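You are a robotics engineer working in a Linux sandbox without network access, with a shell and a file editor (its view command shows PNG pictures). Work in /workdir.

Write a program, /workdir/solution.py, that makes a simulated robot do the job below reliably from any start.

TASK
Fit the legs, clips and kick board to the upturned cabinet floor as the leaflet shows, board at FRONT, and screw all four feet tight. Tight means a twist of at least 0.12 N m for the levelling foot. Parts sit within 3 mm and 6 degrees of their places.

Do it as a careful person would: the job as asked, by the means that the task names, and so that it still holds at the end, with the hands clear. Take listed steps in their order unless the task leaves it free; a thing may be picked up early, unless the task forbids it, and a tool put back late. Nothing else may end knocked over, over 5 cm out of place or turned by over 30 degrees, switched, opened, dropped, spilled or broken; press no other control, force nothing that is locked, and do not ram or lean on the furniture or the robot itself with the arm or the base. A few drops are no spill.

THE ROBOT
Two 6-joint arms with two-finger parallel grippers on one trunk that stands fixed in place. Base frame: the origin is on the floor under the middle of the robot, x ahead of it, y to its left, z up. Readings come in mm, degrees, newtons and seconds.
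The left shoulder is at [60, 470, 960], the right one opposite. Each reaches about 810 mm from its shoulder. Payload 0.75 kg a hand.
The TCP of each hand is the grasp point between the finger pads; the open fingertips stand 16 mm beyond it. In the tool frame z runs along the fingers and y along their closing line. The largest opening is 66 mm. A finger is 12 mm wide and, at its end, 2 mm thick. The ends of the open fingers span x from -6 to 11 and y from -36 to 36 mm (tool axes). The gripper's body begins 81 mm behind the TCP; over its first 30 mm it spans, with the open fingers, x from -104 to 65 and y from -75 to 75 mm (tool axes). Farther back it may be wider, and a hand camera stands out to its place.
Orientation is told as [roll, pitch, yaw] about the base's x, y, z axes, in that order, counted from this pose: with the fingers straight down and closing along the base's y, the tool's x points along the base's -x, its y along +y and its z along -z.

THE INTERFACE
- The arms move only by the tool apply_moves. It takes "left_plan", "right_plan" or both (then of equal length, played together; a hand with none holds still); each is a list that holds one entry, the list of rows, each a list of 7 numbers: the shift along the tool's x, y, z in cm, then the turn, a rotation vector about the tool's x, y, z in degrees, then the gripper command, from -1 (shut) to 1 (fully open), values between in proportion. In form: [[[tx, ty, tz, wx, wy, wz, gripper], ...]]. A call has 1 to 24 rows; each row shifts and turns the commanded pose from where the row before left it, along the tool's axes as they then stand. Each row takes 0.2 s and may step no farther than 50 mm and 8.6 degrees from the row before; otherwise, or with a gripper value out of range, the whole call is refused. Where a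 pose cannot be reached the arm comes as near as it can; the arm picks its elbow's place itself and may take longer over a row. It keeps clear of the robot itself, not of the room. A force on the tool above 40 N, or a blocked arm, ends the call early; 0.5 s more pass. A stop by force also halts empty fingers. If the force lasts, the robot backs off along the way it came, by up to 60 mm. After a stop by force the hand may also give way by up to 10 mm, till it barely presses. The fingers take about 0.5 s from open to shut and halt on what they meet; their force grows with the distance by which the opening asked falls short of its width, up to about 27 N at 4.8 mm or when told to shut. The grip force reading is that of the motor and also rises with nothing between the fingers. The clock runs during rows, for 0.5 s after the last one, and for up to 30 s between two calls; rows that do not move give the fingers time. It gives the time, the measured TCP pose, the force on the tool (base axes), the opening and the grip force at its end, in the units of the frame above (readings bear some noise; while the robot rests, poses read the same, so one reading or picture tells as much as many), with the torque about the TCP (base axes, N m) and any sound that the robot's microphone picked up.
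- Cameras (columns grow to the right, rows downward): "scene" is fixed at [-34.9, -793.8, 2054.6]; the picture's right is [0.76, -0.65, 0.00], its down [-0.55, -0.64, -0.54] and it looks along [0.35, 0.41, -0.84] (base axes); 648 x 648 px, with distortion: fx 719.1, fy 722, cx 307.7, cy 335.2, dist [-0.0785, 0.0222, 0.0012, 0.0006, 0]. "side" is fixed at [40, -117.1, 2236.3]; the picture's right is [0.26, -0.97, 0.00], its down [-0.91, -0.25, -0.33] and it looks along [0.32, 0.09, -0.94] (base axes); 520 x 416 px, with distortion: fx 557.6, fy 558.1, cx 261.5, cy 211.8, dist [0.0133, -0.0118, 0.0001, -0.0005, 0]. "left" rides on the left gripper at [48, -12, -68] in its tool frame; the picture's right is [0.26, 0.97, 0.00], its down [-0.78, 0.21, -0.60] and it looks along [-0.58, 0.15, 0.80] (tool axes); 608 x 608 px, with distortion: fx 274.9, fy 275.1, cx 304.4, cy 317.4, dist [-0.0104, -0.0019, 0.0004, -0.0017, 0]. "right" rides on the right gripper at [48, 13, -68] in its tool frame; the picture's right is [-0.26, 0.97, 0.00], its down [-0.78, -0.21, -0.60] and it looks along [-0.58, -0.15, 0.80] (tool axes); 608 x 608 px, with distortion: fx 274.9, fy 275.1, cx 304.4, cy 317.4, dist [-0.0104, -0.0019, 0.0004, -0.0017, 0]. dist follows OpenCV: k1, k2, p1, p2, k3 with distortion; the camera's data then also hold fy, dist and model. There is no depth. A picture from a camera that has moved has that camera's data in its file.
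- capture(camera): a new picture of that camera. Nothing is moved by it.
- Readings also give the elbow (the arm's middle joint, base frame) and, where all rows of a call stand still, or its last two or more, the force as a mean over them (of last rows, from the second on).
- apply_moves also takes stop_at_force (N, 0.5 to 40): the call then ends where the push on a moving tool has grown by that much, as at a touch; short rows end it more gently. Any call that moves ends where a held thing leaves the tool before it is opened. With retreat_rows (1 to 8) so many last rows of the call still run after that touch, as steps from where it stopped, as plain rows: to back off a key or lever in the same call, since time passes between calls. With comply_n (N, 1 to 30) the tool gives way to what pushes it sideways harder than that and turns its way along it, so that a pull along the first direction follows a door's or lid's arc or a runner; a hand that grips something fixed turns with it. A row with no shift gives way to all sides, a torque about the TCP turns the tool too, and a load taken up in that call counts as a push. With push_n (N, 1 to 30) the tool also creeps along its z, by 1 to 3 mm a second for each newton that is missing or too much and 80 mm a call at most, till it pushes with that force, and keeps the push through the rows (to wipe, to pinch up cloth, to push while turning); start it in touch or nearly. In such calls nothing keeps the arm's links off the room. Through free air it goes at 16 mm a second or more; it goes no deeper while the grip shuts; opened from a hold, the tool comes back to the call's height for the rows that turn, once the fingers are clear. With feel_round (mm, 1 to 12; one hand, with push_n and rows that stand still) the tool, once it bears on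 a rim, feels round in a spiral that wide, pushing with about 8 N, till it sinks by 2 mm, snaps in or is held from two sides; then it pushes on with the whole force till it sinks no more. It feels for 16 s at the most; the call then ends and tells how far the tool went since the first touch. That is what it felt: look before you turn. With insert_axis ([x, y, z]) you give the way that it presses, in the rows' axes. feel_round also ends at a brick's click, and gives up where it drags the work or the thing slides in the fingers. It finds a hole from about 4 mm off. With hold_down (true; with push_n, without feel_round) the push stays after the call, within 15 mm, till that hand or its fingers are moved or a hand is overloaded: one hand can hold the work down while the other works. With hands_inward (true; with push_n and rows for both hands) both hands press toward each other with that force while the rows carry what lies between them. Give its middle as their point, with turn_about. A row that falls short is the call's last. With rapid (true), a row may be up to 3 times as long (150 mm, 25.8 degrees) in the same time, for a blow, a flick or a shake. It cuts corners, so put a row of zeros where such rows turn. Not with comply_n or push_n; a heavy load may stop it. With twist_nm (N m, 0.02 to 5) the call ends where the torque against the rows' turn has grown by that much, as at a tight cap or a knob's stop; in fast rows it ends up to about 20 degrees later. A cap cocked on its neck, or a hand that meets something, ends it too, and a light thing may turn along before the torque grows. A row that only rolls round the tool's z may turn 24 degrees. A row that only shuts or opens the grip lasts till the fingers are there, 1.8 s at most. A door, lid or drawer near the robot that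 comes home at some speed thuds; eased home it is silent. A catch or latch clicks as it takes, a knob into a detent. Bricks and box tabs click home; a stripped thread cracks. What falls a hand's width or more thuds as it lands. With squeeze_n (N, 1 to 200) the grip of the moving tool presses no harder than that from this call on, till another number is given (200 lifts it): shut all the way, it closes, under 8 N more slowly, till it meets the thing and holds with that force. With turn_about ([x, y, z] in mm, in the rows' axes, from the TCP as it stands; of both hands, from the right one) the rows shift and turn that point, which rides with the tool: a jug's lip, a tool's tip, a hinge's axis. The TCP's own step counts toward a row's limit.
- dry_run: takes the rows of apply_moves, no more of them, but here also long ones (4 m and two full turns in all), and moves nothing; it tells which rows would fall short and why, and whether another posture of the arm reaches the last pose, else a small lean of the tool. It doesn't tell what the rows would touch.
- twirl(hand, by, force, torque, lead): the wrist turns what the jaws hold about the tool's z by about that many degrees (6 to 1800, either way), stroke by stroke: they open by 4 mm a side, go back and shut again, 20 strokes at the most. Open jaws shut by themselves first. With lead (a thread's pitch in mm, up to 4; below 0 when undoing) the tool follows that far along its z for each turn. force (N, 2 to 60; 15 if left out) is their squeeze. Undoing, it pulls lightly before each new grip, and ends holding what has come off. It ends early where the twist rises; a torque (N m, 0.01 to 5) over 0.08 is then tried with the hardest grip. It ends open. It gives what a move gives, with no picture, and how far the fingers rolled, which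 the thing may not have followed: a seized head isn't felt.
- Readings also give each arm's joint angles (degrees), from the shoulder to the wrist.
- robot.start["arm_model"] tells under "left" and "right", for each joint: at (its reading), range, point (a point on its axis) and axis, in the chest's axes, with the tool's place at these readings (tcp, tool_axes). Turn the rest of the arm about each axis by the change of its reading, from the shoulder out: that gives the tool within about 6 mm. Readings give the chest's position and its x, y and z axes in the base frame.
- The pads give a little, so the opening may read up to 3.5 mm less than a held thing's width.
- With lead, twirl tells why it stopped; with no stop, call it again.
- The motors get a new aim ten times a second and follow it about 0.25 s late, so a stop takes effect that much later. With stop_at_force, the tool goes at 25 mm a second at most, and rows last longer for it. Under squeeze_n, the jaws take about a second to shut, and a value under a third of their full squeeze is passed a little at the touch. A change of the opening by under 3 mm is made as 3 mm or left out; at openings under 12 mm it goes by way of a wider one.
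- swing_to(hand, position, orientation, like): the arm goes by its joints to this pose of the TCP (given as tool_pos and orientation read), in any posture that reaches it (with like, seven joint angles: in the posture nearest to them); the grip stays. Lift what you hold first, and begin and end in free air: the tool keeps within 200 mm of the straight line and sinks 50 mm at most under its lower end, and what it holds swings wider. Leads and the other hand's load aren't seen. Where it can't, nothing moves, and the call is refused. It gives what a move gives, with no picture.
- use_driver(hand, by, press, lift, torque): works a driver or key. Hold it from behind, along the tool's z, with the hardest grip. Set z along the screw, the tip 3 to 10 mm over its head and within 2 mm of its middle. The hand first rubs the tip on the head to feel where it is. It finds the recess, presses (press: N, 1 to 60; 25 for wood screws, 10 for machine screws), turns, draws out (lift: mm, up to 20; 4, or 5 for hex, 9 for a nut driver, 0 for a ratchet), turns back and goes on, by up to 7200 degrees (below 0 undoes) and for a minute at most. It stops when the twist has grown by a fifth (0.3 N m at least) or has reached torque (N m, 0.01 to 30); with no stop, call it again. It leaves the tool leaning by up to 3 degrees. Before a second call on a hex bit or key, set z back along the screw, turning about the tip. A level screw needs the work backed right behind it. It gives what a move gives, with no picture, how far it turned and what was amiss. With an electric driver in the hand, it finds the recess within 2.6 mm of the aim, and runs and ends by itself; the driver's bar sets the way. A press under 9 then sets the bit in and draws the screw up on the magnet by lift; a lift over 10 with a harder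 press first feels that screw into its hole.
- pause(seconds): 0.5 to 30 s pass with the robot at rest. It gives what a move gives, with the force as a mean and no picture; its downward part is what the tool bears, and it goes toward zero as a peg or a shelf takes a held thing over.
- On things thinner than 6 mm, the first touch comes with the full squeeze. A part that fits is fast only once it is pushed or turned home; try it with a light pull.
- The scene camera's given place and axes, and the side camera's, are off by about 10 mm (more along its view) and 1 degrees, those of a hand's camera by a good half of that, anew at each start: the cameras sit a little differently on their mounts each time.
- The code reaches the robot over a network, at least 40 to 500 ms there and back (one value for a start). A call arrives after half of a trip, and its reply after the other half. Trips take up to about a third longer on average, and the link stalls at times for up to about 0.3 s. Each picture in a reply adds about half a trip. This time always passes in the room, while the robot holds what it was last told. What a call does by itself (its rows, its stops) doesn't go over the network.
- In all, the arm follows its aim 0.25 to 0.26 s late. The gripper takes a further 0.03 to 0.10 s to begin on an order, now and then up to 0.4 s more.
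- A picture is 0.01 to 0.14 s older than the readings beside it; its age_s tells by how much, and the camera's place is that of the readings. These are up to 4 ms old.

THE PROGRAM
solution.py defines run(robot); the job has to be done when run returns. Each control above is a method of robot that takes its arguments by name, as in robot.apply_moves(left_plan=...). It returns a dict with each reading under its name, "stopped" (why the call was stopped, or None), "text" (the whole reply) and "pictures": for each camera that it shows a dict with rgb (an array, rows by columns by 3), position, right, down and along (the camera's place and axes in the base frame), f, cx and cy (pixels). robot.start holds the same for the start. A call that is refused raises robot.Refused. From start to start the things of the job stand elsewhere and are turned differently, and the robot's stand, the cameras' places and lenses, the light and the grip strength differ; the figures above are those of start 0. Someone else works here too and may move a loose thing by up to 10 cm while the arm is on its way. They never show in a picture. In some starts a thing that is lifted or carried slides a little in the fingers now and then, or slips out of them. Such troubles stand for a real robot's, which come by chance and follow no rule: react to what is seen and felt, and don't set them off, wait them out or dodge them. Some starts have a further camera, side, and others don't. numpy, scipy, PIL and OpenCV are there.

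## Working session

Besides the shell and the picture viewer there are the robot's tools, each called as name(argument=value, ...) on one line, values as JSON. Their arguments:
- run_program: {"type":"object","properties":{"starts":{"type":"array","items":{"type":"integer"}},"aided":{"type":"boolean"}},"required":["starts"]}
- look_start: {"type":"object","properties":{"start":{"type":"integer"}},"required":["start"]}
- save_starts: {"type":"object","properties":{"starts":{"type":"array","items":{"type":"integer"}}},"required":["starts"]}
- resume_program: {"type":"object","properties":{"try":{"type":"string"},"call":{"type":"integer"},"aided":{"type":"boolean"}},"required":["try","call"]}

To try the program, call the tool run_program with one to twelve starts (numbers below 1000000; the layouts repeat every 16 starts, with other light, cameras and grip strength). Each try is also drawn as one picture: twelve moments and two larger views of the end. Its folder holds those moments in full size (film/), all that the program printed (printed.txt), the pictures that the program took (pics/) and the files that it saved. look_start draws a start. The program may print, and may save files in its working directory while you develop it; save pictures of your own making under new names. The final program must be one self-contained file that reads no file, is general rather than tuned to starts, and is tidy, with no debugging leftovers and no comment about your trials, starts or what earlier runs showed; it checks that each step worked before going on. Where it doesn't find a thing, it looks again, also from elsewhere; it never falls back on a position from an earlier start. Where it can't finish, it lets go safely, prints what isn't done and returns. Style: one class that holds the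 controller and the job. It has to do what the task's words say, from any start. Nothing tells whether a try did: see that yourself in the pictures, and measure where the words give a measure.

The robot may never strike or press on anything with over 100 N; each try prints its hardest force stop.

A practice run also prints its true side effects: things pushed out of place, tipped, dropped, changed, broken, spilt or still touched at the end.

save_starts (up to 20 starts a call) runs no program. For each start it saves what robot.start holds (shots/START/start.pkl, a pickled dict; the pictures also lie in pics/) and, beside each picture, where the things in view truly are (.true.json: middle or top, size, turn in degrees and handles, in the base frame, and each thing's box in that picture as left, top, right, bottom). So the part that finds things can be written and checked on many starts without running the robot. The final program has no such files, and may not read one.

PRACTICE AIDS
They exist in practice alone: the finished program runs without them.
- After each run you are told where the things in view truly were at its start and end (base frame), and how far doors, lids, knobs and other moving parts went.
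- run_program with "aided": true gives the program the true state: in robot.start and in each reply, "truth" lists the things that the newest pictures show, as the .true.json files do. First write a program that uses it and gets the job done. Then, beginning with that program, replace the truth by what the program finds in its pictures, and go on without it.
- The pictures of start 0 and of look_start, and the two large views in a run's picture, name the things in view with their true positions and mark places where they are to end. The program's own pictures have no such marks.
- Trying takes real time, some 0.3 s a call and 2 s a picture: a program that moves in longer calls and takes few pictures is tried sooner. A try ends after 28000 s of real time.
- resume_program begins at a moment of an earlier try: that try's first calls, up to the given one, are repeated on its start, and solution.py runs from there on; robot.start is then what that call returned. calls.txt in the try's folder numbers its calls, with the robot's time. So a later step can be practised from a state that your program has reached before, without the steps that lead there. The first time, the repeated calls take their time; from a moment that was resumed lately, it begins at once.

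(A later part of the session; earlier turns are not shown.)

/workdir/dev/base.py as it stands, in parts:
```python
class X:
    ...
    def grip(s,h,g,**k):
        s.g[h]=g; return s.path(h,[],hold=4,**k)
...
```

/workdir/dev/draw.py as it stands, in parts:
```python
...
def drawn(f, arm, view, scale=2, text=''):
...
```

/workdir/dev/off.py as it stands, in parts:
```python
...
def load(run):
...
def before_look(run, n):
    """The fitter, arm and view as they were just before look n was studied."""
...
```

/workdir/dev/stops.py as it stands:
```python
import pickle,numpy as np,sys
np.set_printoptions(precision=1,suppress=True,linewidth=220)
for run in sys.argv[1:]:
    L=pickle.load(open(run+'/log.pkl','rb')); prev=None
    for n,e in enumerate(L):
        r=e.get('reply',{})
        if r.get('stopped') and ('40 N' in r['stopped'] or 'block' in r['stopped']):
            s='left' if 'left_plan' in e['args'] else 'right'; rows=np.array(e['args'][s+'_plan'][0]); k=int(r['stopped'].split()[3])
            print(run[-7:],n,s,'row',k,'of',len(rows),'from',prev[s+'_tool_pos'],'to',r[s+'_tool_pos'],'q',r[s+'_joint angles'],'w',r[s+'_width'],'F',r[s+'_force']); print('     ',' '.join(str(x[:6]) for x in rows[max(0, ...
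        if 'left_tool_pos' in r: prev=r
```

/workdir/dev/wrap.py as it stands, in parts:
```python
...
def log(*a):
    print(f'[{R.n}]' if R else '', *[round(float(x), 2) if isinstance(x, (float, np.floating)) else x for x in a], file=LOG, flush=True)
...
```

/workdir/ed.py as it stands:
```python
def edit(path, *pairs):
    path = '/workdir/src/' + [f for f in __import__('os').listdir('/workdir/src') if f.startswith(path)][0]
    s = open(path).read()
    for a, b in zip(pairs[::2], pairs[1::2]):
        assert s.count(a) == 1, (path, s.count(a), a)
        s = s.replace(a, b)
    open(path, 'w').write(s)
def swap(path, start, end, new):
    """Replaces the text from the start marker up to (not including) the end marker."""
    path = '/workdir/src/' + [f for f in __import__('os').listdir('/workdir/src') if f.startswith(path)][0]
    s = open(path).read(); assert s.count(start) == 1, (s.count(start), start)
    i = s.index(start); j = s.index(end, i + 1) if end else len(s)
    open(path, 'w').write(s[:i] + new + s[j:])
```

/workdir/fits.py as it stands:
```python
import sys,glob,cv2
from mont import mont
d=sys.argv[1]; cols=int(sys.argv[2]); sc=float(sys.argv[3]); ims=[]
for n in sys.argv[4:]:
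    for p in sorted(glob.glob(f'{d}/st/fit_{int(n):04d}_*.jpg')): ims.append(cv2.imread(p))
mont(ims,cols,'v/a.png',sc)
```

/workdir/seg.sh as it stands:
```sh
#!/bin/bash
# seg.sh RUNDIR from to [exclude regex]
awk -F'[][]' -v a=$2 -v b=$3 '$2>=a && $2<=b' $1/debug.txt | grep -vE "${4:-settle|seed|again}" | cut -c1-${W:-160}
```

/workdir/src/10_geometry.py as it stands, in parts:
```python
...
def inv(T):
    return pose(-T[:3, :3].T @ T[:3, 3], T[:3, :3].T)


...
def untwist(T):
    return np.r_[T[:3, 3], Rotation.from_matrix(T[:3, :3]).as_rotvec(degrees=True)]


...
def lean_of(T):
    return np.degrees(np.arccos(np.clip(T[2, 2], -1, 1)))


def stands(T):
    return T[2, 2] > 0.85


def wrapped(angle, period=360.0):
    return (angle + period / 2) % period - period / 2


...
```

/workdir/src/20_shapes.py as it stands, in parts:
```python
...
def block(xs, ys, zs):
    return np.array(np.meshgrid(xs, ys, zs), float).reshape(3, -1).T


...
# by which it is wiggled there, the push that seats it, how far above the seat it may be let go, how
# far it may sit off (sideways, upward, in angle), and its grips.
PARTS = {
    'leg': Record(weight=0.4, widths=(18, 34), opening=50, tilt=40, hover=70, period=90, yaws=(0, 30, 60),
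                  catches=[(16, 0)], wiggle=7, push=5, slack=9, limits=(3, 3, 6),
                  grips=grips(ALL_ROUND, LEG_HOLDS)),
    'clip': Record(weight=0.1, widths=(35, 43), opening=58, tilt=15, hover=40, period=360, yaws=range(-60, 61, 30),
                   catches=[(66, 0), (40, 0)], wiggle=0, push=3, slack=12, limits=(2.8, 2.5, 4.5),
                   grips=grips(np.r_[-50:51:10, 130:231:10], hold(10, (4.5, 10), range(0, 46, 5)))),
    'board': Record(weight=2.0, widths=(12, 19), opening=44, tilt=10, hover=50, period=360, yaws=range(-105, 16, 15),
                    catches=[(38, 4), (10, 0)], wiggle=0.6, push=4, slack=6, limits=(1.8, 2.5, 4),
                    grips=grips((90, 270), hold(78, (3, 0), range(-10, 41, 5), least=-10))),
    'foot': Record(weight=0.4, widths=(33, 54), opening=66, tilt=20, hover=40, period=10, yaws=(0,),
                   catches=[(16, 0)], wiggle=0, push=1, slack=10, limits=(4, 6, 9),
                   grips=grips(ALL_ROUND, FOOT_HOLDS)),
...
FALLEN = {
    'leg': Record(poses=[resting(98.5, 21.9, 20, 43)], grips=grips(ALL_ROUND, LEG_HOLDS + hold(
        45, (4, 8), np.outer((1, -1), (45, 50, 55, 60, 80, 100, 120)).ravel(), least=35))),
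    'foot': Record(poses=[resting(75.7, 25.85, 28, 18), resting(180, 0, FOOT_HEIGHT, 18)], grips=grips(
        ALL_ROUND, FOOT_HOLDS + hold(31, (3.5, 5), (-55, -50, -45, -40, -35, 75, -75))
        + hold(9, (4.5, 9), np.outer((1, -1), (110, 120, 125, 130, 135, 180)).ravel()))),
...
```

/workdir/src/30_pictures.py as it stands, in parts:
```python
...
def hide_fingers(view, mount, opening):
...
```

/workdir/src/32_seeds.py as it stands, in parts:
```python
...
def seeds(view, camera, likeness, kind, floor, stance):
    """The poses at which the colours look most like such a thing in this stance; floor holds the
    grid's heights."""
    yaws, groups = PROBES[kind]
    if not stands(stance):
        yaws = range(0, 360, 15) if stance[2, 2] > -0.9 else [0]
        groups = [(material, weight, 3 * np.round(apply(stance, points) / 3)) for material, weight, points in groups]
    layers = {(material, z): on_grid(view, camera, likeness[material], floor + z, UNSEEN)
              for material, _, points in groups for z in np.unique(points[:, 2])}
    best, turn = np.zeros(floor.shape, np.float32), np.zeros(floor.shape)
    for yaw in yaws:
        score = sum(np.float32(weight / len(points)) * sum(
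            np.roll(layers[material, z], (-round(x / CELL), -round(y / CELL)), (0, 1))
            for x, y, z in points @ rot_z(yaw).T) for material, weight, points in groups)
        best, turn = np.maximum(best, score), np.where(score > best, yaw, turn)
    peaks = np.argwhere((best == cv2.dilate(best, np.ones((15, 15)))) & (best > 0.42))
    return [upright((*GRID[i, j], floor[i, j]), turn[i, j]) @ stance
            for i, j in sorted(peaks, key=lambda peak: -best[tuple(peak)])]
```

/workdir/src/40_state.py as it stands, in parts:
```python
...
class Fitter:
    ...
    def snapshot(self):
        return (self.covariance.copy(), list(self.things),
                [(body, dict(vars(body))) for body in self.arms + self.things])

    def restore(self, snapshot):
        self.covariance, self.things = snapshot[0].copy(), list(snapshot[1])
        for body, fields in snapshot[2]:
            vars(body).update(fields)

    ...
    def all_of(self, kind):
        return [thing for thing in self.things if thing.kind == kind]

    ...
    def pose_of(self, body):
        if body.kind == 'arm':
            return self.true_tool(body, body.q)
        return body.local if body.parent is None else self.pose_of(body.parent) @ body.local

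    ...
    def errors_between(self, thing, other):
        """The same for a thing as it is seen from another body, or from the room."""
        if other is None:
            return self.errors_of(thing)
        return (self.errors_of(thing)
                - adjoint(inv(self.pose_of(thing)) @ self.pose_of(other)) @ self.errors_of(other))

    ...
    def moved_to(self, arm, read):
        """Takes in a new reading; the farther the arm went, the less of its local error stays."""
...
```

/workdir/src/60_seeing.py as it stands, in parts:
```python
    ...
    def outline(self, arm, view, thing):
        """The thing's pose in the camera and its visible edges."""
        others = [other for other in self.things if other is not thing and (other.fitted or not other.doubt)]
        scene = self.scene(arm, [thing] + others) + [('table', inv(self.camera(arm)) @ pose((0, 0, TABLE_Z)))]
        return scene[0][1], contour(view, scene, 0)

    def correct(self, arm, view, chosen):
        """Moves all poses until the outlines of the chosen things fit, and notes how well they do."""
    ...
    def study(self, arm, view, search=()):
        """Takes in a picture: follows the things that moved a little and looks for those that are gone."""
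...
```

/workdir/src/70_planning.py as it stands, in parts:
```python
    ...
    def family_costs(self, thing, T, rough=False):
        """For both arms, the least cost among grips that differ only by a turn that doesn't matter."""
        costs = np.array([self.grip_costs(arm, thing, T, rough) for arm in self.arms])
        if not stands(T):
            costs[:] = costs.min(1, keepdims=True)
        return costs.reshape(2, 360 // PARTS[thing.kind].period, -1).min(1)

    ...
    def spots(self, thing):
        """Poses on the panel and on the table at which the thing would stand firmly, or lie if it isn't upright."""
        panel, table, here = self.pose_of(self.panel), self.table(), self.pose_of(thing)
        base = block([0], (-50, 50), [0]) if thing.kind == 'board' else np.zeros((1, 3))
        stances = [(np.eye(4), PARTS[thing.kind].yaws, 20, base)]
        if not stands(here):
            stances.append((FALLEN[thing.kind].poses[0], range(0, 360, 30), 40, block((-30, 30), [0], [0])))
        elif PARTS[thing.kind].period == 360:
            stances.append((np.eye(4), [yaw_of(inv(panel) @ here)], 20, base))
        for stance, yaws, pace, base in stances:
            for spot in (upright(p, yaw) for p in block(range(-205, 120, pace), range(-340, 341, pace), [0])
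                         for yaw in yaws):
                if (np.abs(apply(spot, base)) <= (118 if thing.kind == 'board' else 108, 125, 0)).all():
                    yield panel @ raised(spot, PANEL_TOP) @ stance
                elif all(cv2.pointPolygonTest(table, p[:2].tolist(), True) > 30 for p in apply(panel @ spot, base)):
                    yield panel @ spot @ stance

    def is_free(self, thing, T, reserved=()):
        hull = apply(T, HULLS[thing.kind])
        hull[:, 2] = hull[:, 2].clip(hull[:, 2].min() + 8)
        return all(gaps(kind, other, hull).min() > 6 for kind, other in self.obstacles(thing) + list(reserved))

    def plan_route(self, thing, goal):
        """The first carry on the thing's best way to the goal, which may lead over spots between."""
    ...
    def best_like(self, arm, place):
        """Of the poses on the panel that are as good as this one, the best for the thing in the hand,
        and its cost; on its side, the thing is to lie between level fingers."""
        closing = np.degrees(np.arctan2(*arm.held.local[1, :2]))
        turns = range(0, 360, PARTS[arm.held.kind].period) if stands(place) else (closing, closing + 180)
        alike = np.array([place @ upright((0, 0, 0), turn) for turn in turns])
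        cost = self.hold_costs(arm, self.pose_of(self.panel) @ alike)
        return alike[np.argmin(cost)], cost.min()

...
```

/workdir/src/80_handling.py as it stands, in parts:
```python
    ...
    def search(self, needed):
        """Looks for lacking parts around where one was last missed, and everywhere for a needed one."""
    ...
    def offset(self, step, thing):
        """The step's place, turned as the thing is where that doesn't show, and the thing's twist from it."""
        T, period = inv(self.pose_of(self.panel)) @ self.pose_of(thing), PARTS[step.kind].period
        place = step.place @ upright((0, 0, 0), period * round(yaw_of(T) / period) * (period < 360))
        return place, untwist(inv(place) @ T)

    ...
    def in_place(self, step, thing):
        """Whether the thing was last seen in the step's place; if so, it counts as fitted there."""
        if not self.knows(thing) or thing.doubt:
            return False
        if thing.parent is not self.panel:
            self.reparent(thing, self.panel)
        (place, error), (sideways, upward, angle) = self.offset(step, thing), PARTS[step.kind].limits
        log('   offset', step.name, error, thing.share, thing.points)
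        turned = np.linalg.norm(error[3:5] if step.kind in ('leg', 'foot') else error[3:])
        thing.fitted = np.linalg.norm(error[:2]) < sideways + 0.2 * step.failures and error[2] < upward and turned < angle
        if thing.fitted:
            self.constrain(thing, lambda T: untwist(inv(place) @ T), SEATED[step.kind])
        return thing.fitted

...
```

```bash
cd /workdir && cat > dev/w50.py <<'E'
exec(open('/workdir/dev/off.py').read())
f, arm, view = before_look('runs/020_start50', 709)
f.robot = None
f.study(arm, view, view.search)
foot = [t for t in f.all_of('foot') if not t.fitted][0]
T = f.pose_of(foot)
step = [s for s in f.steps if not s.done][0]; print(step.name)
goal = f.pose_of(f.panel) @ step.place
a, b = f.family_costs(foot, T), f.family_costs(foot, goal)
print(a.round(1)); print(b.round(1))
t0 = time.time(); p = f.plan_route(foot, goal); print(time.time() - t0, p.cost)
if p.cost < np.inf: print(p.arm.side, p.grip, untwist(inv(f.pose_of(f.panel)) @ p.spot))
print([(t.kind, t.doubt, round(t.trust, 2), t.fitted) for t in f.things])
E
python3 dev/w50.py; ./seg.sh runs/020_start50 700 720
```

```text
front right foot
[[ inf  inf  inf  inf  inf  inf  inf  inf  inf  inf  inf  inf  inf  inf  inf  inf  inf  inf  inf  inf  inf  inf  inf  inf  inf  inf  inf  inf  inf  inf  inf  inf  inf  inf  inf  inf  inf  inf  inf
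   inf  inf  inf  inf  inf  inf  inf  inf]
 [ inf  inf  inf  inf  inf  inf  inf  inf  inf  inf  inf  inf  inf  inf  inf  inf  inf  inf  inf  inf  inf  inf  inf  inf  inf  inf  inf  inf  inf  inf  inf  inf  inf  inf  inf  inf  inf  inf  inf
   9.2  2.   inf  inf  inf  inf 21.7  2. ]]
[[ inf  inf  inf  inf  inf  inf  inf  4.7  2.8  2.9  4.1  4.9  6.1  7.8  inf  inf  inf  inf  inf  inf  inf  5.3  3.8  4.   4.8  6.   6.9  8.2 12.  11.6 11.6 13.4  inf  inf  inf  inf  inf  inf  inf
   inf  inf  inf  inf  inf  inf  inf  inf]
 [ 1.8  1.1  0.7  0.5  0.5  0.5  0.8  1.2  1.8  2.5  3.4  4.4  5.8  7.8  3.2  2.5  2.1  1.9  1.8  1.9  2.1  2.5  3.1  3.9  4.6  5.5  6.7  8.3  6.4  5.5  4.9  4.4  4.   inf  inf  inf  inf  inf  inf
   inf  inf  inf  inf  inf  inf  inf  inf]]
28.923346281051636 inf
[('panel', 0, np.float64(0.88), False), ('board', 0, np.float64(0.82), np.True_), ('rest', 0, np.float64(0.85), False), ('clip', 0, np.float64(0.95), np.True_), ('clip', 0, np.float64(0.86), np.True_), ('leg', 0, np.float64(0.97), np.True_), ('leg', 0, np.float64(0.94), np.True_), ('leg', 0, np.float64(0.78), np.True_), ('leg', 0, np.float64(0.87), np.True_), ('foot', 0, np.float64(0.87), np.True_), ('foot', 0, np.float64(0.77), np.True_), ('foot', 0, np.float64(0.76), np.True_), ('foot', 0, np.float64(0.8), False)]
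[701]    width 49.9 21.1
[703]   look 703 right 0.8s pa0:0.77/87 fo5H:0.73/82
[703]        in hand [  18.62    0.37   34.49   53.43 -146.19  -11.2 ]
[703]    like 0.41
[703] CHECKPOINT held_front_right_foot call 703 time 1563.1
[704] !! stopped: stopped in row 15 (right hand): the held thing left the tool; the commanded pose is now the measured one
[705] SETBACK a foot slipped out of the fingers
[707] search ['foot']
[709]   look 709 right 6.7s pa0:0.96/282 bo1:0.87/70 cl3:0.93/43 cl4:0.97/61 le6:1.00/32 le7:0.48/23 le8:0.86/69 fo9:0.66/58 fo10:0.94/104 fo12:0.80/162
[709] SETBACK no foot can be brought to its place
[711] SETBACK no foot can be brought to its place
[713] SETBACK no foot can be brought to its place
[715] SETBACK no foot can be brought to its place
[717] SETBACK no foot can be brought to its place
```

```bash
cd /workdir && cat >> dev/w50.py <<'E'
sp = list(f.spots(foot)); print(len(sp))
side = [S for S in sp if not stands(S)]
c = np.array([f.family_costs(foot, S, True) for S in side])
print('rough min', c.min(0).round(1))
order = np.argsort(c[:, 1, 39])
n = 0
for k in order[:150]:
    if f.is_free(foot, side[k]):
        full = f.family_costs(foot, side[k])
        print(untwist(inv(f.pose_of(f.panel)) @ side[k]).round(0), c[k, 1, 39].round(1), full[1, 35:].round(1), full[:, :35].min(1).round(1))
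        n += 1
        if n > 12: break
E
sed -i 's/^t0 = time.time(); p = f.plan_route.*$//; s/^if p.cost.*$//' dev/w50.py; python3 dev/w50.py | tail -22; cat dev/drop.py
```

```text
   9.2  2.   inf  inf  inf  inf 21.7  2. ]]
[[ inf  inf  inf  inf  inf  inf  inf  4.7  2.8  2.9  4.1  4.9  6.1  7.8  inf  inf  inf  inf  inf  inf  inf  5.3  3.8  4.   4.8  6.   6.9  8.2 12.  11.6 11.6 13.4  inf  inf  inf  inf  inf  inf  inf
   inf  inf  inf  inf  inf  inf  inf  inf]
 [ 1.8  1.1  0.7  0.5  0.5  0.5  0.8  1.2  1.8  2.5  3.4  4.4  5.8  7.8  3.2  2.5  2.1  1.9  1.8  1.9  2.1  2.5  3.1  3.9  4.6  5.5  6.7  8.3  6.4  5.5  4.9  4.4  4.   inf  inf  inf  inf  inf  inf
   inf  inf  inf  inf  inf  inf  inf  inf]]
[('panel', 0, np.float64(0.88), False), ('board', 0, np.float64(0.82), np.True_), ('rest', 0, np.float64(0.85), False), ('clip', 0, np.float64(0.95), np.True_), ('clip', 0, np.float64(0.86), np.True_), ('leg', 0, np.float64(0.97), np.True_), ('leg', 0, np.float64(0.94), np.True_), ('leg', 0, np.float64(0.78), np.True_), ('leg', 0, np.float64(0.87), np.True_), ('foot', 0, np.float64(0.87), np.True_), ('foot', 0, np.float64(0.77), np.True_), ('foot', 0, np.float64(0.76), np.True_), ('foot', 0, np.float64(0.8), False)]
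2113
rough min [[inf inf 6.  4.8 3.7 2.7 1.8 1.2 0.7 0.3 0.1 0.  0.1 0.2 inf inf 7.5 6.4 5.2 4.3 3.4 2.7 2.2 1.8 1.6 1.5 1.6 1.7 0.1 0.2 0.4 0.9 1.5 0.9 0.9 0.7 2.  2.7 3.5 4.5 inf 0.6 1.6 2.4 3.4 4.5 inf]
 [inf inf 6.2 4.9 3.9 2.9 2.  1.2 0.7 0.3 0.1 0.  0.1 0.2 inf inf 7.7 6.5 5.4 4.5 3.5 2.7 2.2 1.8 1.6 1.5 1.6 1.7 0.  0.2 0.4 0.8 1.4 0.9 0.9 0.7 1.9 2.7 3.5 4.4 inf 0.6 1.7 2.6 3.6 4.6 inf]]
[-20.  11.  36. -20.  74.  25.] 4.4 [inf inf inf inf inf inf inf inf inf inf inf inf] [inf inf]
[-60.  11.  36. -20.  74.  25.] 4.4 [inf inf inf inf inf inf inf inf inf inf inf inf] [inf inf]
[ 20.  11.  36. -20.  74.  25.] 4.5 [4.9 3.7 inf inf inf inf inf inf inf inf inf inf] [inf inf]
[-165.   83.   18.  -59.   59.   75.] 4.5 [inf inf inf inf inf inf inf inf inf inf inf inf] [inf inf]
[ 66. -35.  36. -39.  68.  51.] 4.6 [inf inf inf inf inf inf inf inf inf inf inf inf] [inf inf]
[  98. -220.   18.   -0.   76.   -0.] 4.6 [ 1.9  2.8  3.4  4.9  inf  inf  9.9 10.6 13.   inf  inf  inf] [inf inf]
[ 106. -195.   18.  -39.   68.   51.] 4.6 [ 1.7  2.7  3.4  4.8  inf  inf  9.4 10.1 12.5  inf  inf  inf] [inf inf]
[  98. -180.   18.   -0.   76.   -0.] 4.6 [inf inf inf inf inf inf inf inf inf inf inf inf] [inf inf]
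[-165.  123.   18.  -59.   59.   75.] 4.6 [inf inf inf inf inf inf inf inf inf inf inf inf] [9.6 inf]
[-20.  51.  36. -20.  74.  25.] 4.7 [inf inf inf inf inf inf inf inf inf inf inf inf] [inf inf]
[ 60. -29.  36. -20.  74.  25.] 4.7 [16.5  inf 16.   inf  inf  inf  inf  inf  inf  inf  inf  inf] [inf inf]
[ 20. -29.  36. -20.  74.  25.] 4.7 [inf inf inf inf inf inf inf inf inf inf inf inf] [inf inf]
[  58. -180.   18.   -0.   76.   -0.] 4.7 [11.1  inf  inf  inf  inf  inf 20.5  inf  inf  inf  inf  inf] [ inf 13.1]

# ---- development: a short job with deliberate drops
ORDER[:] = [('leg', ('rear', 'right')), ('leg', ('front', 'left')), ('clip', ('front', 'left')), ('foot', ('rear', 'right')), ('foot', ('front', 'left'))]
_carry = Fitter.carry; _do = Fitter.do
Fitter.screw = lambda self, step: None
Fitter.inspect = lambda self, steps: None
Fitter.clear_board = lambda self: None
def carry(self, arm, place, height):
    step = next(s for s in self.steps if not s.done)
    if not getattr(step, 'dropped', 0):
        step.dropped = 1
        rng = np.random.default_rng(int(abs(self.pose_of(arm)[0, 3]) * 1000))
        up = raised(self.pose_of(arm), rng.uniform(50, 100)); goal = self.tool_at(arm, place, height)
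        way = (goal[:3, 3] - up[:3, 3]) * (1, 1, 0); s = rng.uniform(0.1, 0.8)
        self.shift(arm, up)
        path = self.line(arm, up, pose(way * s) @ up, 20); aims = self.aims(arm, path)[0]; w = self.width(arm)
        log('DROP', step.name, (pose(way * s) @ up)[:3, 3])
        self.send(arm, [(a, 0) for a in aims[:-2]] + [(a, min(w + 8, 66)) for a in aims[-2:]] + [(None, min(w + 8, 66))] * 2 + [(None, 0)] * 4)
        self.set_fingers(arm, 0, 5)
    _carry(self, arm, place, height)
Fitter.carry = carry
```

```bash
cd /workdir && cat > /tmp/e.py <<'E'
from ed import *
edit('70', """            stances.append((FALLEN[thing.kind].poses[0], range(0, 360, 30), 40, block((-30, 30), [0], [0])))
""", """            stances += [(stance, range(0, 360, 360 if on_end(stance) else 30), 40, block((-30, 30), [0], [0]))
                        for stance in FALLEN[thing.kind].poses]
""", "if stands(place) else (closing, closing + 180)", "if on_end(place) else (closing, closing + 180)")
edit('10', """def wrapped(""", """def on_end(T):
    return abs(T[2, 2]) > 0.85


def wrapped(""")
edit('32', "yaws = range(0, 360, 15) if stance[2, 2] > -0.9 else [0]", "yaws = [0] if on_end(stance) else range(0, 360, 15)")
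edit('20', "limits=(3, 3, 6)", "limits=(3, 3, 3, 6)", "limits=(2.8, 2.5, 4.5)", "limits=(2.8, 2.8, 2.5, 4.5)",
 "limits=(1.8, 2.5, 4)", "limits=(3, 1.9, 2.5, 4)", "limits=(4, 6, 9)", "limits=(4, 4, 6, 9)",
 "far it may sit off (sideways, upward, in angle)", "far it may seem to sit off (along x, y and z, in angle)")
edit('80', "(place, error), (sideways, upward, angle) = self.offset(step, thing), PARTS[step.kind].limits",
 "(place, error), (*sideways, upward, angle) = self.offset(step, thing), PARTS[step.kind].limits",
 "        thing.fitted = np.linalg.norm(error[:2]) < sideways + 0.2 * step.failures and error[2] < upward and turned < angle\n",
 "        aside = np.linalg.norm(error[:2] / np.add(sideways, 0.15 * step.failures))\n        thing.fitted = aside < 1 and error[2] < upward and turned < angle\n")
E
PYTHONPATH=/workdir python3 /tmp/e.py; cat > dev/w50.py <<'E'
exec(open('/workdir/dev/off.py').read())
f, arm, view = before_look('runs/020_start50', 709)
f.robot = None
f.study(arm, view, view.search)
foot = [t for t in f.all_of('foot') if not t.fitted][0]
step = [s for s in f.steps if not s.done][0]; print(step.name)
goal = f.pose_of(f.panel) @ step.place
for k in range(5):
    t0 = time.time(); p = f.plan_route(foot, goal); print(time.time() - t0, p.cost)
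    if p.cost == np.inf: break
    print(p.arm.side, 'tilt', np.degrees(np.arccos(-p.grip[2, 2])), None if p.spot is None else (untwist(inv(f.pose_of(f.panel)) @ p.spot), lean_of(p.spot)))
    if p.spot is None: break
    foot.parent, foot.local = None, p.spot
E
python3 dev/w50.py
```

```text
front right foot
8.280914068222046 26.012238651437606
right tilt 180.0 (array([-125., -300.,   36.,    0.,  180.,    0.]), np.float64(179.9687221012319))
6.8593926429748535 18.51015809671126
right tilt 130.0 (array([-142.44, -220.  ,   18.13,   -0.  ,   75.7 ,   -0.  ]), np.float64(75.67412168118409))
0.7480714321136475 4.034831609114885
right tilt 35.0 None
```

```bash
cd /workdir && W=170 ./seg.sh runs/020_start44 398 412 settle; W=170 ./seg.sh runs/020_start44 518 530 settle;  W=170 ./seg.sh runs/020_start52 576 590 settle; python3 dev/stops.py runs/020_start44 runs/020_start46 runs/020_start47 2>&1 | tail -30
```

```text
[399]    width 51.0 8.7
[400] !! stopped: stopped in row 5 (left hand): the torque grew by the amount asked; the commanded pose is now the measured one
[401]    stroke 15.6 [ 0.94 -0.39  0.68] 50.3 [7.6, -8.0, 0.2] [0.37, 0.2, 0.22]
[403]   look 403 left 0.4s pa0:0.97/59 le5:0.93/28 fo9:0.71/111
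[403]    foot 1220.7 [ 87.97 104.92  82.11] 0.12 0.71 2 312.01
[404] CHECKPOINT tight_rear_left_foot call 404 time 863.0
[404] plan rear right foot [ 662.53 -317.48  750.  ] right 1.26 tilt 30.0 z 37.08 None
[407]     again foot 12.3 -49.2 -49.2 0.0
[407]     seed foot [ 611. -307.] 0.97 31
[407]   look 407 right 1.8s fo10:0.88/48 fo12:0.00/82?
[407] SETBACK a foot is not where it was
[409] search ['foot']
[411]     seed foot [ 608. -313.] 0.88 65
[411]     seed foot [ 572. -394.] 0.14 65
[411]     seed foot [ 530. -394.] 0.34 80
[411]     seed foot [ 604.51 -130.82] 0.0 0
[411]     seed foot [ 630.85 -314.51] 0.83 65
[411]     seed foot [ 597.15 -305.49] 0.27 108
[411]     seed foot [ 568.67 -378.67] 0.1 109
[411]     seed foot [ 593.33 -403.33] 0.17 96
[411]     seed foot [ 620. -307.] 0.38 141
[411]     seed foot [ 620. -307.] 0.38 141
[411]     seed foot [ 587. -397.] 0.11 140
[411]     seed foot [ 587. -397.] 0.11 140
[411]     seed foot [ 563. -397.] 0.06 141
[411]     seed foot [ 563. -397.] 0.06 141
[411]     seed foot [ 608. -313.] 0.88 65
[411]     seed foot [ 572. -394.] 0.15 65
[411]     seed foot [ 530. -394.] 0.34 80
[411]     seed foot [ 604.51 -130.82] 0.0 0
[411]     seed foot [ 568.67 -378.67] 0.1 109
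[411]     seed foot [ 593.33 -403.33] 0.16 96
[411]     seed foot [ 587. -397.] 0.12 140
[411]     seed foot [ 587. -397.] 0.12 140
[411]     seed foot [ 563. -397.] 0.07 141
[411]     seed foot [ 563. -397.] 0.07 141
[411]   look 411 right 6.0s pa0:0.91/151 le6:0.98/41 fo12:0.88/65
[411] plan rear right foot [ 609.56 -311.98  750.  ] right 1.27 tilt 30.0 z 37.08 None
[518]    stroke 22.51 [ 1.9  -1.03  0.59] 48.2 [9.8, 4.6, -1.1] [-0.23, 0.2, 0.03]
[520]   look 520 right 0.4s pa0:0.97/144 re2:0.87/46 le6:0.78/23 fo9:0.86/113 fo12:0.79/96
[520]    foot 1228.74 [  87.92 -105.48   82.6 ] 0.34 0.79 2 263.55
[521] CHECKPOINT tight_rear_right_foot call 521 time 1168.6
[521] plan front left foot [353.56 -97.78 750.13] left 2.32 tilt 25.0 z 37.01 None
[525]     again foot 12.45 0.2 0.2 0.18
[525]     again foot 24.9 0.2 -7.8 0.53
[525]     seed leg [344. -94.] 0.04 99
[525]     seed leg [ 740. -424.] 0.29 63
[525]     seed foot [350. -97.] 0.49 74
[525]     seed foot [ 375.85 -101.51] 0.43 88
[525]     seed foot [342.15 -92.49] 0.14 133
[525]     seed foot [365. -97.] 0.1 128
[525]     seed foot [365. -97.] 0.1 128
[525]     seed foot [350. -97.] 0.49 74
[525]     seed foot [ 375.85 -101.51] 0.43 88
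[525]     seed foot [342.15 -92.49] 0.14 133
[525]     seed foot [365. -97.] 0.1 128
[525]     seed foot [365. -97.] 0.1 128
[525]   look 525 left 4.8s pa0:0.88/42 bo1:0.93/82 fo11:0.13/83? fo12:0.57/65
[525] SETBACK a foot is not where it was
[527] search ['foot']
[576] !! stopped: stopped in row 3 (right hand): the torque grew by the amount asked; the commanded pose is now the measured one
[577]    stroke 7.34 [1.4  9.95 1.23] 50.3 [14.2, 6.7, -0.6] [-0.14, 0.25, 0.21]
[579]   look 579 right 0.5s pa0:0.98/164 bo2:0.56/34 le5:0.87/31 le7:1.00/24 fo9:0.65/109 fo12:0.70/80
[579]    foot 1229.78 [  87.73 -105.39   82.6 ] 0.25 0.7 2 260.41
[580] CHECKPOINT tight_rear_right_foot call 580 time 1366.0
[580] plan front left foot [362.35 -65.18 749.97] left 2.34 tilt 25.0 z 37.01 None
[584]     again panel 6.75 -17.6 4.0 0.68
[584]     again foot 13.65 3.6 3.6 0.23
[584]     seed foot [359. -64.] 0.24 92
[584]   look 584 left 2.4s pa0:0.68/50 bo2:0.23/52? fo11:0.34/91? fo12:0.79/63
[584] SETBACK a foot is not where it was
[586] search ['foot']
[589]     again panel 35.4 -42.2 89.2 0.96
[589]     seed foot [359. -67.] 0.81 62
[589]     seed foot [460.12 102.59] 0.0 0
[589]     seed foot [371.33 -54.67] 0.78 81
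[589]     seed foot [346.67 -79.33] 0.36 103
[589]     seed foot [365. -64.] 0.26 136
[589]     seed foot [365. -64.] 0.26 136
[589]     seed foot [359. -67.] 0.81 62
[589]     seed foot [460.12 102.59] 0.0 0
[589]   look 589 right 3.6s pa0:0.96/243 cl1:0.63/27 bo2:0.95/78 re3:0.96/68 le5:1.00/27 le8:0.89/65 fo10:0.97/116 fo11:0.92/99 fo12:0.81/62
[589] plan front left foot [359.92 -67.8  750.  ] left 2.38 tilt 25.0 z 37.01 None
start44 221 left row 15 of 17 from [478.8, 77.9, 942.3] to [421.0, -4.8, 927.2] q [50.4, 52.3, 0.0, 32.5, 6.9, 88.5, 130.6] w 15.6 F [-22.7, 27.1, -8.7]
      [-0.1  0.   0.3  1.8  1.5  0.7] [-0.3  0.   1.5  0.  -0.   0.1] [-0.3  0.   1.5  0.  -0.   0.1]
start46 364 left row 5 of 12 from [672.8, 50.2, 899.8] to [673.2, 51.6, 903.8] q [33.6, 61.0, 0.0, 32.9, 4.2, 36.7, -0.8] w 50.1 F [3.5, -0.5, 2.1]
      [-0.7  0.1 -0.5 -0.1 -0.6 -0. ] [ 0. -0.  0. -0.  0.  0.] [ 1.  -0.   0.7 -0.   0.8 -0. ]
start46 366 left row 3 of 10 from [673.2, 51.3, 904.0] to [672.2, 52.5, 900.8] q [33.7, 60.6, 0.0, 33.9, 4.0, 36.3, -0.7] w 50.1 F [-18.9, 12.4, -2.3]
      [-0.9  0.  -0.6 -0.  -0.8  0. ] [-0.9  0.  -0.6 -0.  -0.8  0. ] [ 1.  -0.   0.7 -0.   0.8 -0. ]
start46 376 left row 12 of 24 from [671.7, 50.0, 904.0] to [671.8, 54.1, 923.6] q [35.5, 60.5, 0.0, 29.6, -7.2, 41.6, 13.2] w 66.0 F [-0.3, -0.6, -0.2]
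      [-0.8  0.  -0.6 -1.7 -0.9 -1.2] [ 0.3  0.2  0.2 -4.9 -1.2 -3.3] [ 0.   0.  -0.  -4.3 -2.3 -3.1]
start46 378 left row 4 of 15 from [670.9, 54.5, 923.4] to [671.0, 56.2, 921.0] q [37.0, 59.6, 0.0, 32.4, -16.5, 40.2, 24.4] w 66.0 F [-20.0, 16.1, -3.5]
      [-0.7 -0.  -0.6 -1.9 -1.4 -1.3] [ 0.   0.  -0.  -4.3 -2.3 -3.1] [-0.2 -0.2 -0.2 -3.4 -3.3 -3. ]
start47 325 left row 24 of 24 from [503.6, 211.4, 846.3] to [428.9, -11.6, 945.0] q [56.0, 50.7, 0.0, 32.7, -10.4, 85.6, 53.4] w 15.5 F [0.7, -2.0, -1.1]
      [-0.2 -0.3 -0.   2.1 -1.5 -0.6] [ 0.3  0.1  0.9 -0.   0.  -0.1] [ 0.3  0.1  0.9 -0.   0.  -0.1]
```

```bash
cd /workdir && W=200 ./seg.sh runs/020_start52 566 580; python3 - <<'E'
import pickle, numpy as np
np.set_printoptions(precision=1, suppress=True, linewidth=200)
L = pickle.load(open('runs/020_start52/log.pkl','rb'))
for n in range(572, 580):
    e = L[n]; r = e.get('reply', {})
    print(n, e['name'], {k: v for k, v in e['args'].items() if 'plan' not in k}, r.get('right_tool_pos'), r.get('right_orientation'), r.get('right_joint angles'), r.get('right_force'), r.get('stopped'), [k for k in r if 'reach' in k])
    if 'right_plan' in e['args']: print(np.array(e['args']['right_plan'][0])[:5])
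E
grep -h "stroke " runs/020_start*/debug.txt | python3 -c "
import sys,re
import numpy as np
v=[list(map(float,re.search(r'stroke \S+ \[([^\]]*)\]',l)[1].split())) for l in sys.stdin]
v=np.array(v); print(len(v)); print(np.percentile(v,[0,1,5,50,95,99,100],axis=0)); print(np.sort(v[:,1])[-20:])"
```

```text
[566]   look 566 right 0.6s pa0:0.99/168 bo2:0.63/38 le5:0.90/31 le7:1.00/20 fo9:0.67/112 fo12:0.70/86
[566]    foot 1129.78 [  87.75 -105.45   82.61] 0.31 0.7 1 209.56
[570]    width 50.0 8.7
[571]    stroke 43.51 [ 1.63 -0.99  0.27] 48.1 [2.2, 1.4, 0.5] [-0.1, 0.08, 0.18]
[573]   look 573 right 0.6s pa0:0.99/151 bo2:0.66/47 re3:0.88/25 cl4:1.00/22 le5:0.86/29 fo9:0.73/115 fo12:0.70/83
[573]    foot 1179.78 [  87.69 -105.45   82.57] 0.21 0.7 1 253.07
[575]    width 50.0 9.1
[576] !! stopped: stopped in row 3 (right hand): the torque grew by the amount asked; the commanded pose is now the measured one
[577]    stroke 7.34 [1.4  9.95 1.23] 50.3 [14.2, 6.7, -0.6] [-0.14, 0.25, 0.21]
[579]   look 579 right 0.5s pa0:0.98/164 bo2:0.56/34 le5:0.87/31 le7:1.00/24 fo9:0.65/109 fo12:0.70/80
[579]    foot 1229.78 [  87.73 -105.39   82.6 ] 0.25 0.7 2 260.41
[580] CHECKPOINT tight_rear_right_foot call 580 time 1366.0
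[580] plan front left foot [362.35 -65.18 749.97] left 2.34 tilt 25.0 z 37.01 None
572 apply_moves {} [618.4, -110.6, 876.6] [-1.5, -42.2, 80.3] [23.3, 56.2, 0.0, 44.0, 39.7, 59.2, -71.1] [-5.5, -1.6, -1.8] None []
[[ 0.1 -0.1 -0.  -0.1 -0.  -0.5  1. ]
 [ 0.   0.   0.  -0.  -0.  -0.   1. ]
 [ 0.   0.   0.   0.   0.  -0.   1. ]
 [ 0.9 -0.1  1.  -4.8  1.1 -5.2  1. ]
 [-0.1 -0.1 -0.  -4.5 -0.2 -5.5  1. ]]
573 capture {'camera': 'right'} None None None None None []
574 apply_moves {} [615.8, -110.2, 876.3] [-1.6, -42.2, 80.4] [23.4, 55.4, 0.0, 45.5, 39.9, 58.5, -71.6] [-9.3, -5.1, -2.1] None []
[[-1.6  0.3 -1.4  0.6 -0.6 -0.7  1. ]
 [-0.   0.  -0.  -0.   0.   0.   1. ]
 [ 1.4  0.1  1.2 -0.7  0.7  0.8  1. ]
 [ 1.4  0.1  1.2 -0.7  0.7  0.8  1. ]
 [ 0.3 -0.1  0.2  0.   0.   0.   1. ]]
575 apply_moves {'squeeze_n': 11} [617.1, -109.4, 880.3] [-2.0, -42.4, 80.8] [23.4, 55.4, 0.0, 44.9, 39.8, 58.8, -71.5] [-3.3, -0.8, -0.6] None []
[[ 0.  0.  0.  0.  0.  0. -1.]
 [ 0.  0.  0.  0.  0.  0. -1.]
 [ 0.  0.  0.  0.  0.  0. -1.]
 [ 0.  0.  0.  0.  0.  0. -1.]
 [ 0.  0.  0.  0.  0.  0. -1.]]
576 apply_moves {'twist_nm': 0.2} [616.2, -109.4, 884.6] [-2.7, -42.3, 73.6] [24.7, 50.6, 0.0, 53.4, 38.3, 50.1, -66.2] [-20.4, -9.4, 1.3] stopped in row 3 (right hand): the torque grew by the amount asked; the commanded pose is now the measured one []
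[[-0.6  0.  -0.7  2.8 -0.1  2.4 -1. ]
 [ 0.   0.   0.   2.4  0.1  2.9 -1. ]
 [ 0.   0.   0.   2.3  0.1  2.9 -1. ]
 [ 0.   0.   0.   2.3  0.1  2.8 -1. ]
 [ 0.   0.   0.   2.3  0.1  2.8 -1. ]]
577 swing_to {'hand': 'right', 'position': [619.4229779598759, -107.62786237174615, 909.8588951532374], 'orientation': [-5.0705729519568346, -44.09476454757682, 75.15643283019227]} [616.2, -109.3, 884.6] [-2.8, -42.4, 73.8] [24.7, 50.6, 0.0, 53.3, 38.4, 50.2, -66.5] [14.2, 6.7, -0.6] None []
578 apply_moves {} [616.2, -110.3, 874.9] [-1.8, -42.3, 80.7] [23.4, 55.5, 0.0, 45.6, 40.1, 58.4, -72.1] [0.9, 2.0, -1.6] None []
[[-0.   0.   0.  -0.  -0.1 -0.1  1. ]
 [ 0.   0.   0.   0.   0.   0.   1. ]
 [ 0.   0.   0.   0.   0.   0.   1. ]
 [ 1.2  0.3  1.2 -6.5  0.7 -4.3  1. ]
 [ 0.  -0.   0.  -0.   0.  -0.   1. ]]
579 capture {'camera': 'right'} None None None None None []
564
[[ 0.03   -7.25    0.02  ]
 [ 0.0963 -5.1896  0.05  ]
 [ 0.2415 -3.417   0.09  ]
 [ 1.01   -0.335   0.33  ]
 [ 2.227   4.248   0.76  ]
 [ 3.3033  6.5118  1.1937]
 [ 5.21   15.69    1.41  ]]
[ 4.7   4.83  4.85  4.89  5.03  5.13  5.34  5.5   5.64  5.79  5.82  6.04
  6.06  6.09  7.23  7.26  8.83  9.64  9.95 15.69]
```

```bash
cd /workdir && python3 fits.py runs/020_start44 1 0.6 525 >/dev/null; cp v/a.png v/b.png; python3 fits.py runs/020_start52 1 0.6 584; python3 -c "
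import cv2, numpy as np
a,b=cv2.imread('v/b.png'),cv2.imread('v/a.png'); cv2.imwrite('v/a.png', np.hstack([a,b]))"
```

```text
(no output)
```

View /workdir/v/a.png

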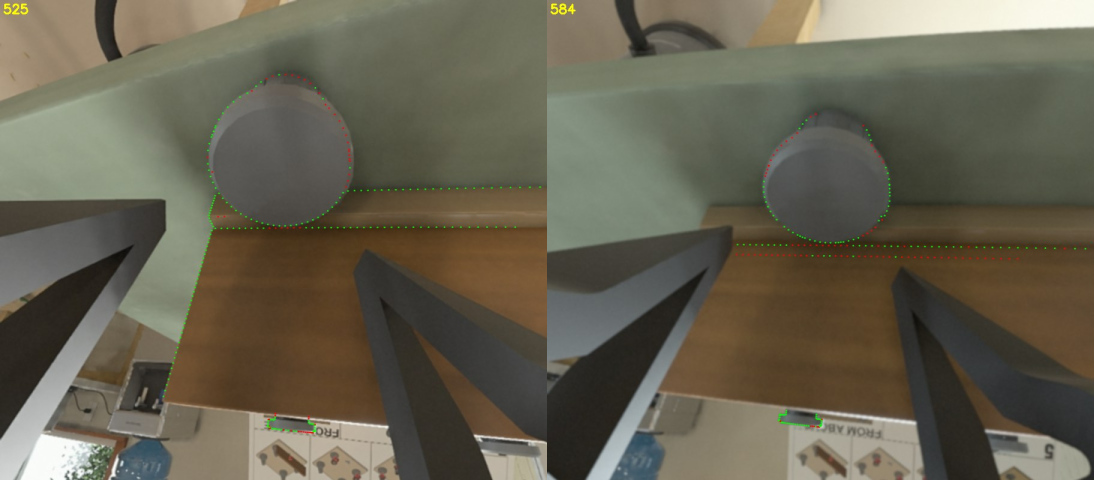

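```bash
cd /workdir && cat > dev/w44.py <<'E'
exec(open('/workdir/dev/off.py').read())
out = []
for run, n in (('runs/020_start44', 525), ('runs/020_start52', 584)):
    f, arm, view = before_look(run, n)
    f.moved_to(arm, view.read); hide_fingers(view, arm.mount, view.opening)
    out.append(drawn(f, arm, view, 1.5, 'prior')[:600, 150:800])
    for t in f.things:
        E = f.errors_between(t, arm); S = E @ f.covariance @ E.T
        T, o = f.outline(arm, view, t)
        if len(o.points) > 19: print(t.kind, len(o.points), np.sqrt(np.diag(S)))
    before = f.snapshot()
    f.correct(arm, view, f.things)
    print([(t.kind, round(t.share, 2), t.points) for t in f.things if t.points])
    out.append(drawn(f, arm, view, 1.5, 'all')[:600, 150:800])
    f.restore(before)
    foot = f.things[11]
    f.correct(arm, view, [foot]); print('alone', foot.share, foot.points)
    out.append(drawn(f, arm, view, 1.5, 'alone')[:600, 150:800])
    print([t for t in view.truth if 'foot' in t['name']], f.pose_of(foot)[:3, 3])
cv2.imwrite('v/a.png', np.vstack([np.hstack(out[:3]), np.hstack(out[3:])]))
E
python3 dev/w44.py
```

```text
panel 70 [1.4  1.55 1.35 0.26 0.26 0.31]
board 81 [1.39 1.45 1.16 0.27 0.27 0.33]
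foot 111 [1.4  1.44 1.04 0.28 0.28 4.39]
foot 65 [1.47 1.64 1.58 0.33 0.33 4.37]
[('panel', np.float64(1.0), 40), ('board', np.float64(0.89), 79), ('foot', np.float64(0.2), 88), ('foot', np.float64(0.47), 60)]
alone 0.26881720430107525 93
[{'name': 'levelling foot', 'centre': [635.0, 81.0, 850.0], 'size': [52.0, 51.0, 36.0], 'yaw': -114.0, 'tilt': 0, 'foot_top_z': [832.0, 868.0]}, {'name': 'levelling foot', 'centre': [360.0, -93.0, 768.0], 'size': [52.0, 51.0, 36.0], 'yaw': -98.0, 'tilt': 0, 'foot_top_z': [750.0, 786.0]}, {'name': 'levelling foot', 'centre': [671.0, -217.0, 768.0], 'size': [52.0, 51.0, 36.0], 'yaw': -85.0, 'tilt': 0, 'foot_top_z': [750.0, 786.0]}, {'name': 'levelling foot', 'centre': [610.0, -128.0, 850.0], 'size': [52.0, 51.0, 36.0], 'yaw': -89.0, 'tilt': 0, 'foot_top_z': [832.0, 868.0]}] [352.23 -97.12 750.23]
panel 41 [1.33 1.52 1.29 0.26 0.26 0.33]
board 38 [1.32 1.42 1.09 0.26 0.27 0.34]
foot 102 [1.38 1.35 1.03 0.28 0.28 5.2 ]
foot 65 [1.38 1.69 1.57 0.34 0.33 4.42]
[('panel', np.float64(1.0), 16), ('board', np.float64(0.95), 40), ('foot', np.float64(0.44), 80), ('foot', np.float64(0.64), 61)]
alone 0.4358974358974359 78
[{'name': 'levelling foot', 'centre': [609.0, 104.0, 850.0], 'size': [52.0, 51.0, 36.0], 'yaw': -110.0, 'tilt': 0, 'foot_top_z': [832.0, 868.0]}, {'name': 'levelling foot', 'centre': [361.0, -68.0, 768.0], 'size': [52.0, 51.0, 36.0], 'yaw': -96.0, 'tilt': 0, 'foot_top_z': [750.0, 786.0]}, {'name': 'levelling foot', 'centre': [747.0, -203.0, 768.0], 'size': [52.0, 51.0, 36.0], 'yaw': -81.0, 'tilt': 0, 'foot_top_z': [750.0, 786.0]}, {'name': 'levelling foot', 'centre': [613.0, -106.0, 850.0], 'size': [52.0, 51.0, 36.0], 'yaw': -101.0, 'tilt': 0, 'foot_top_z': [832.0, 868.0]}] [361.44 -65.19 750.01]
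```

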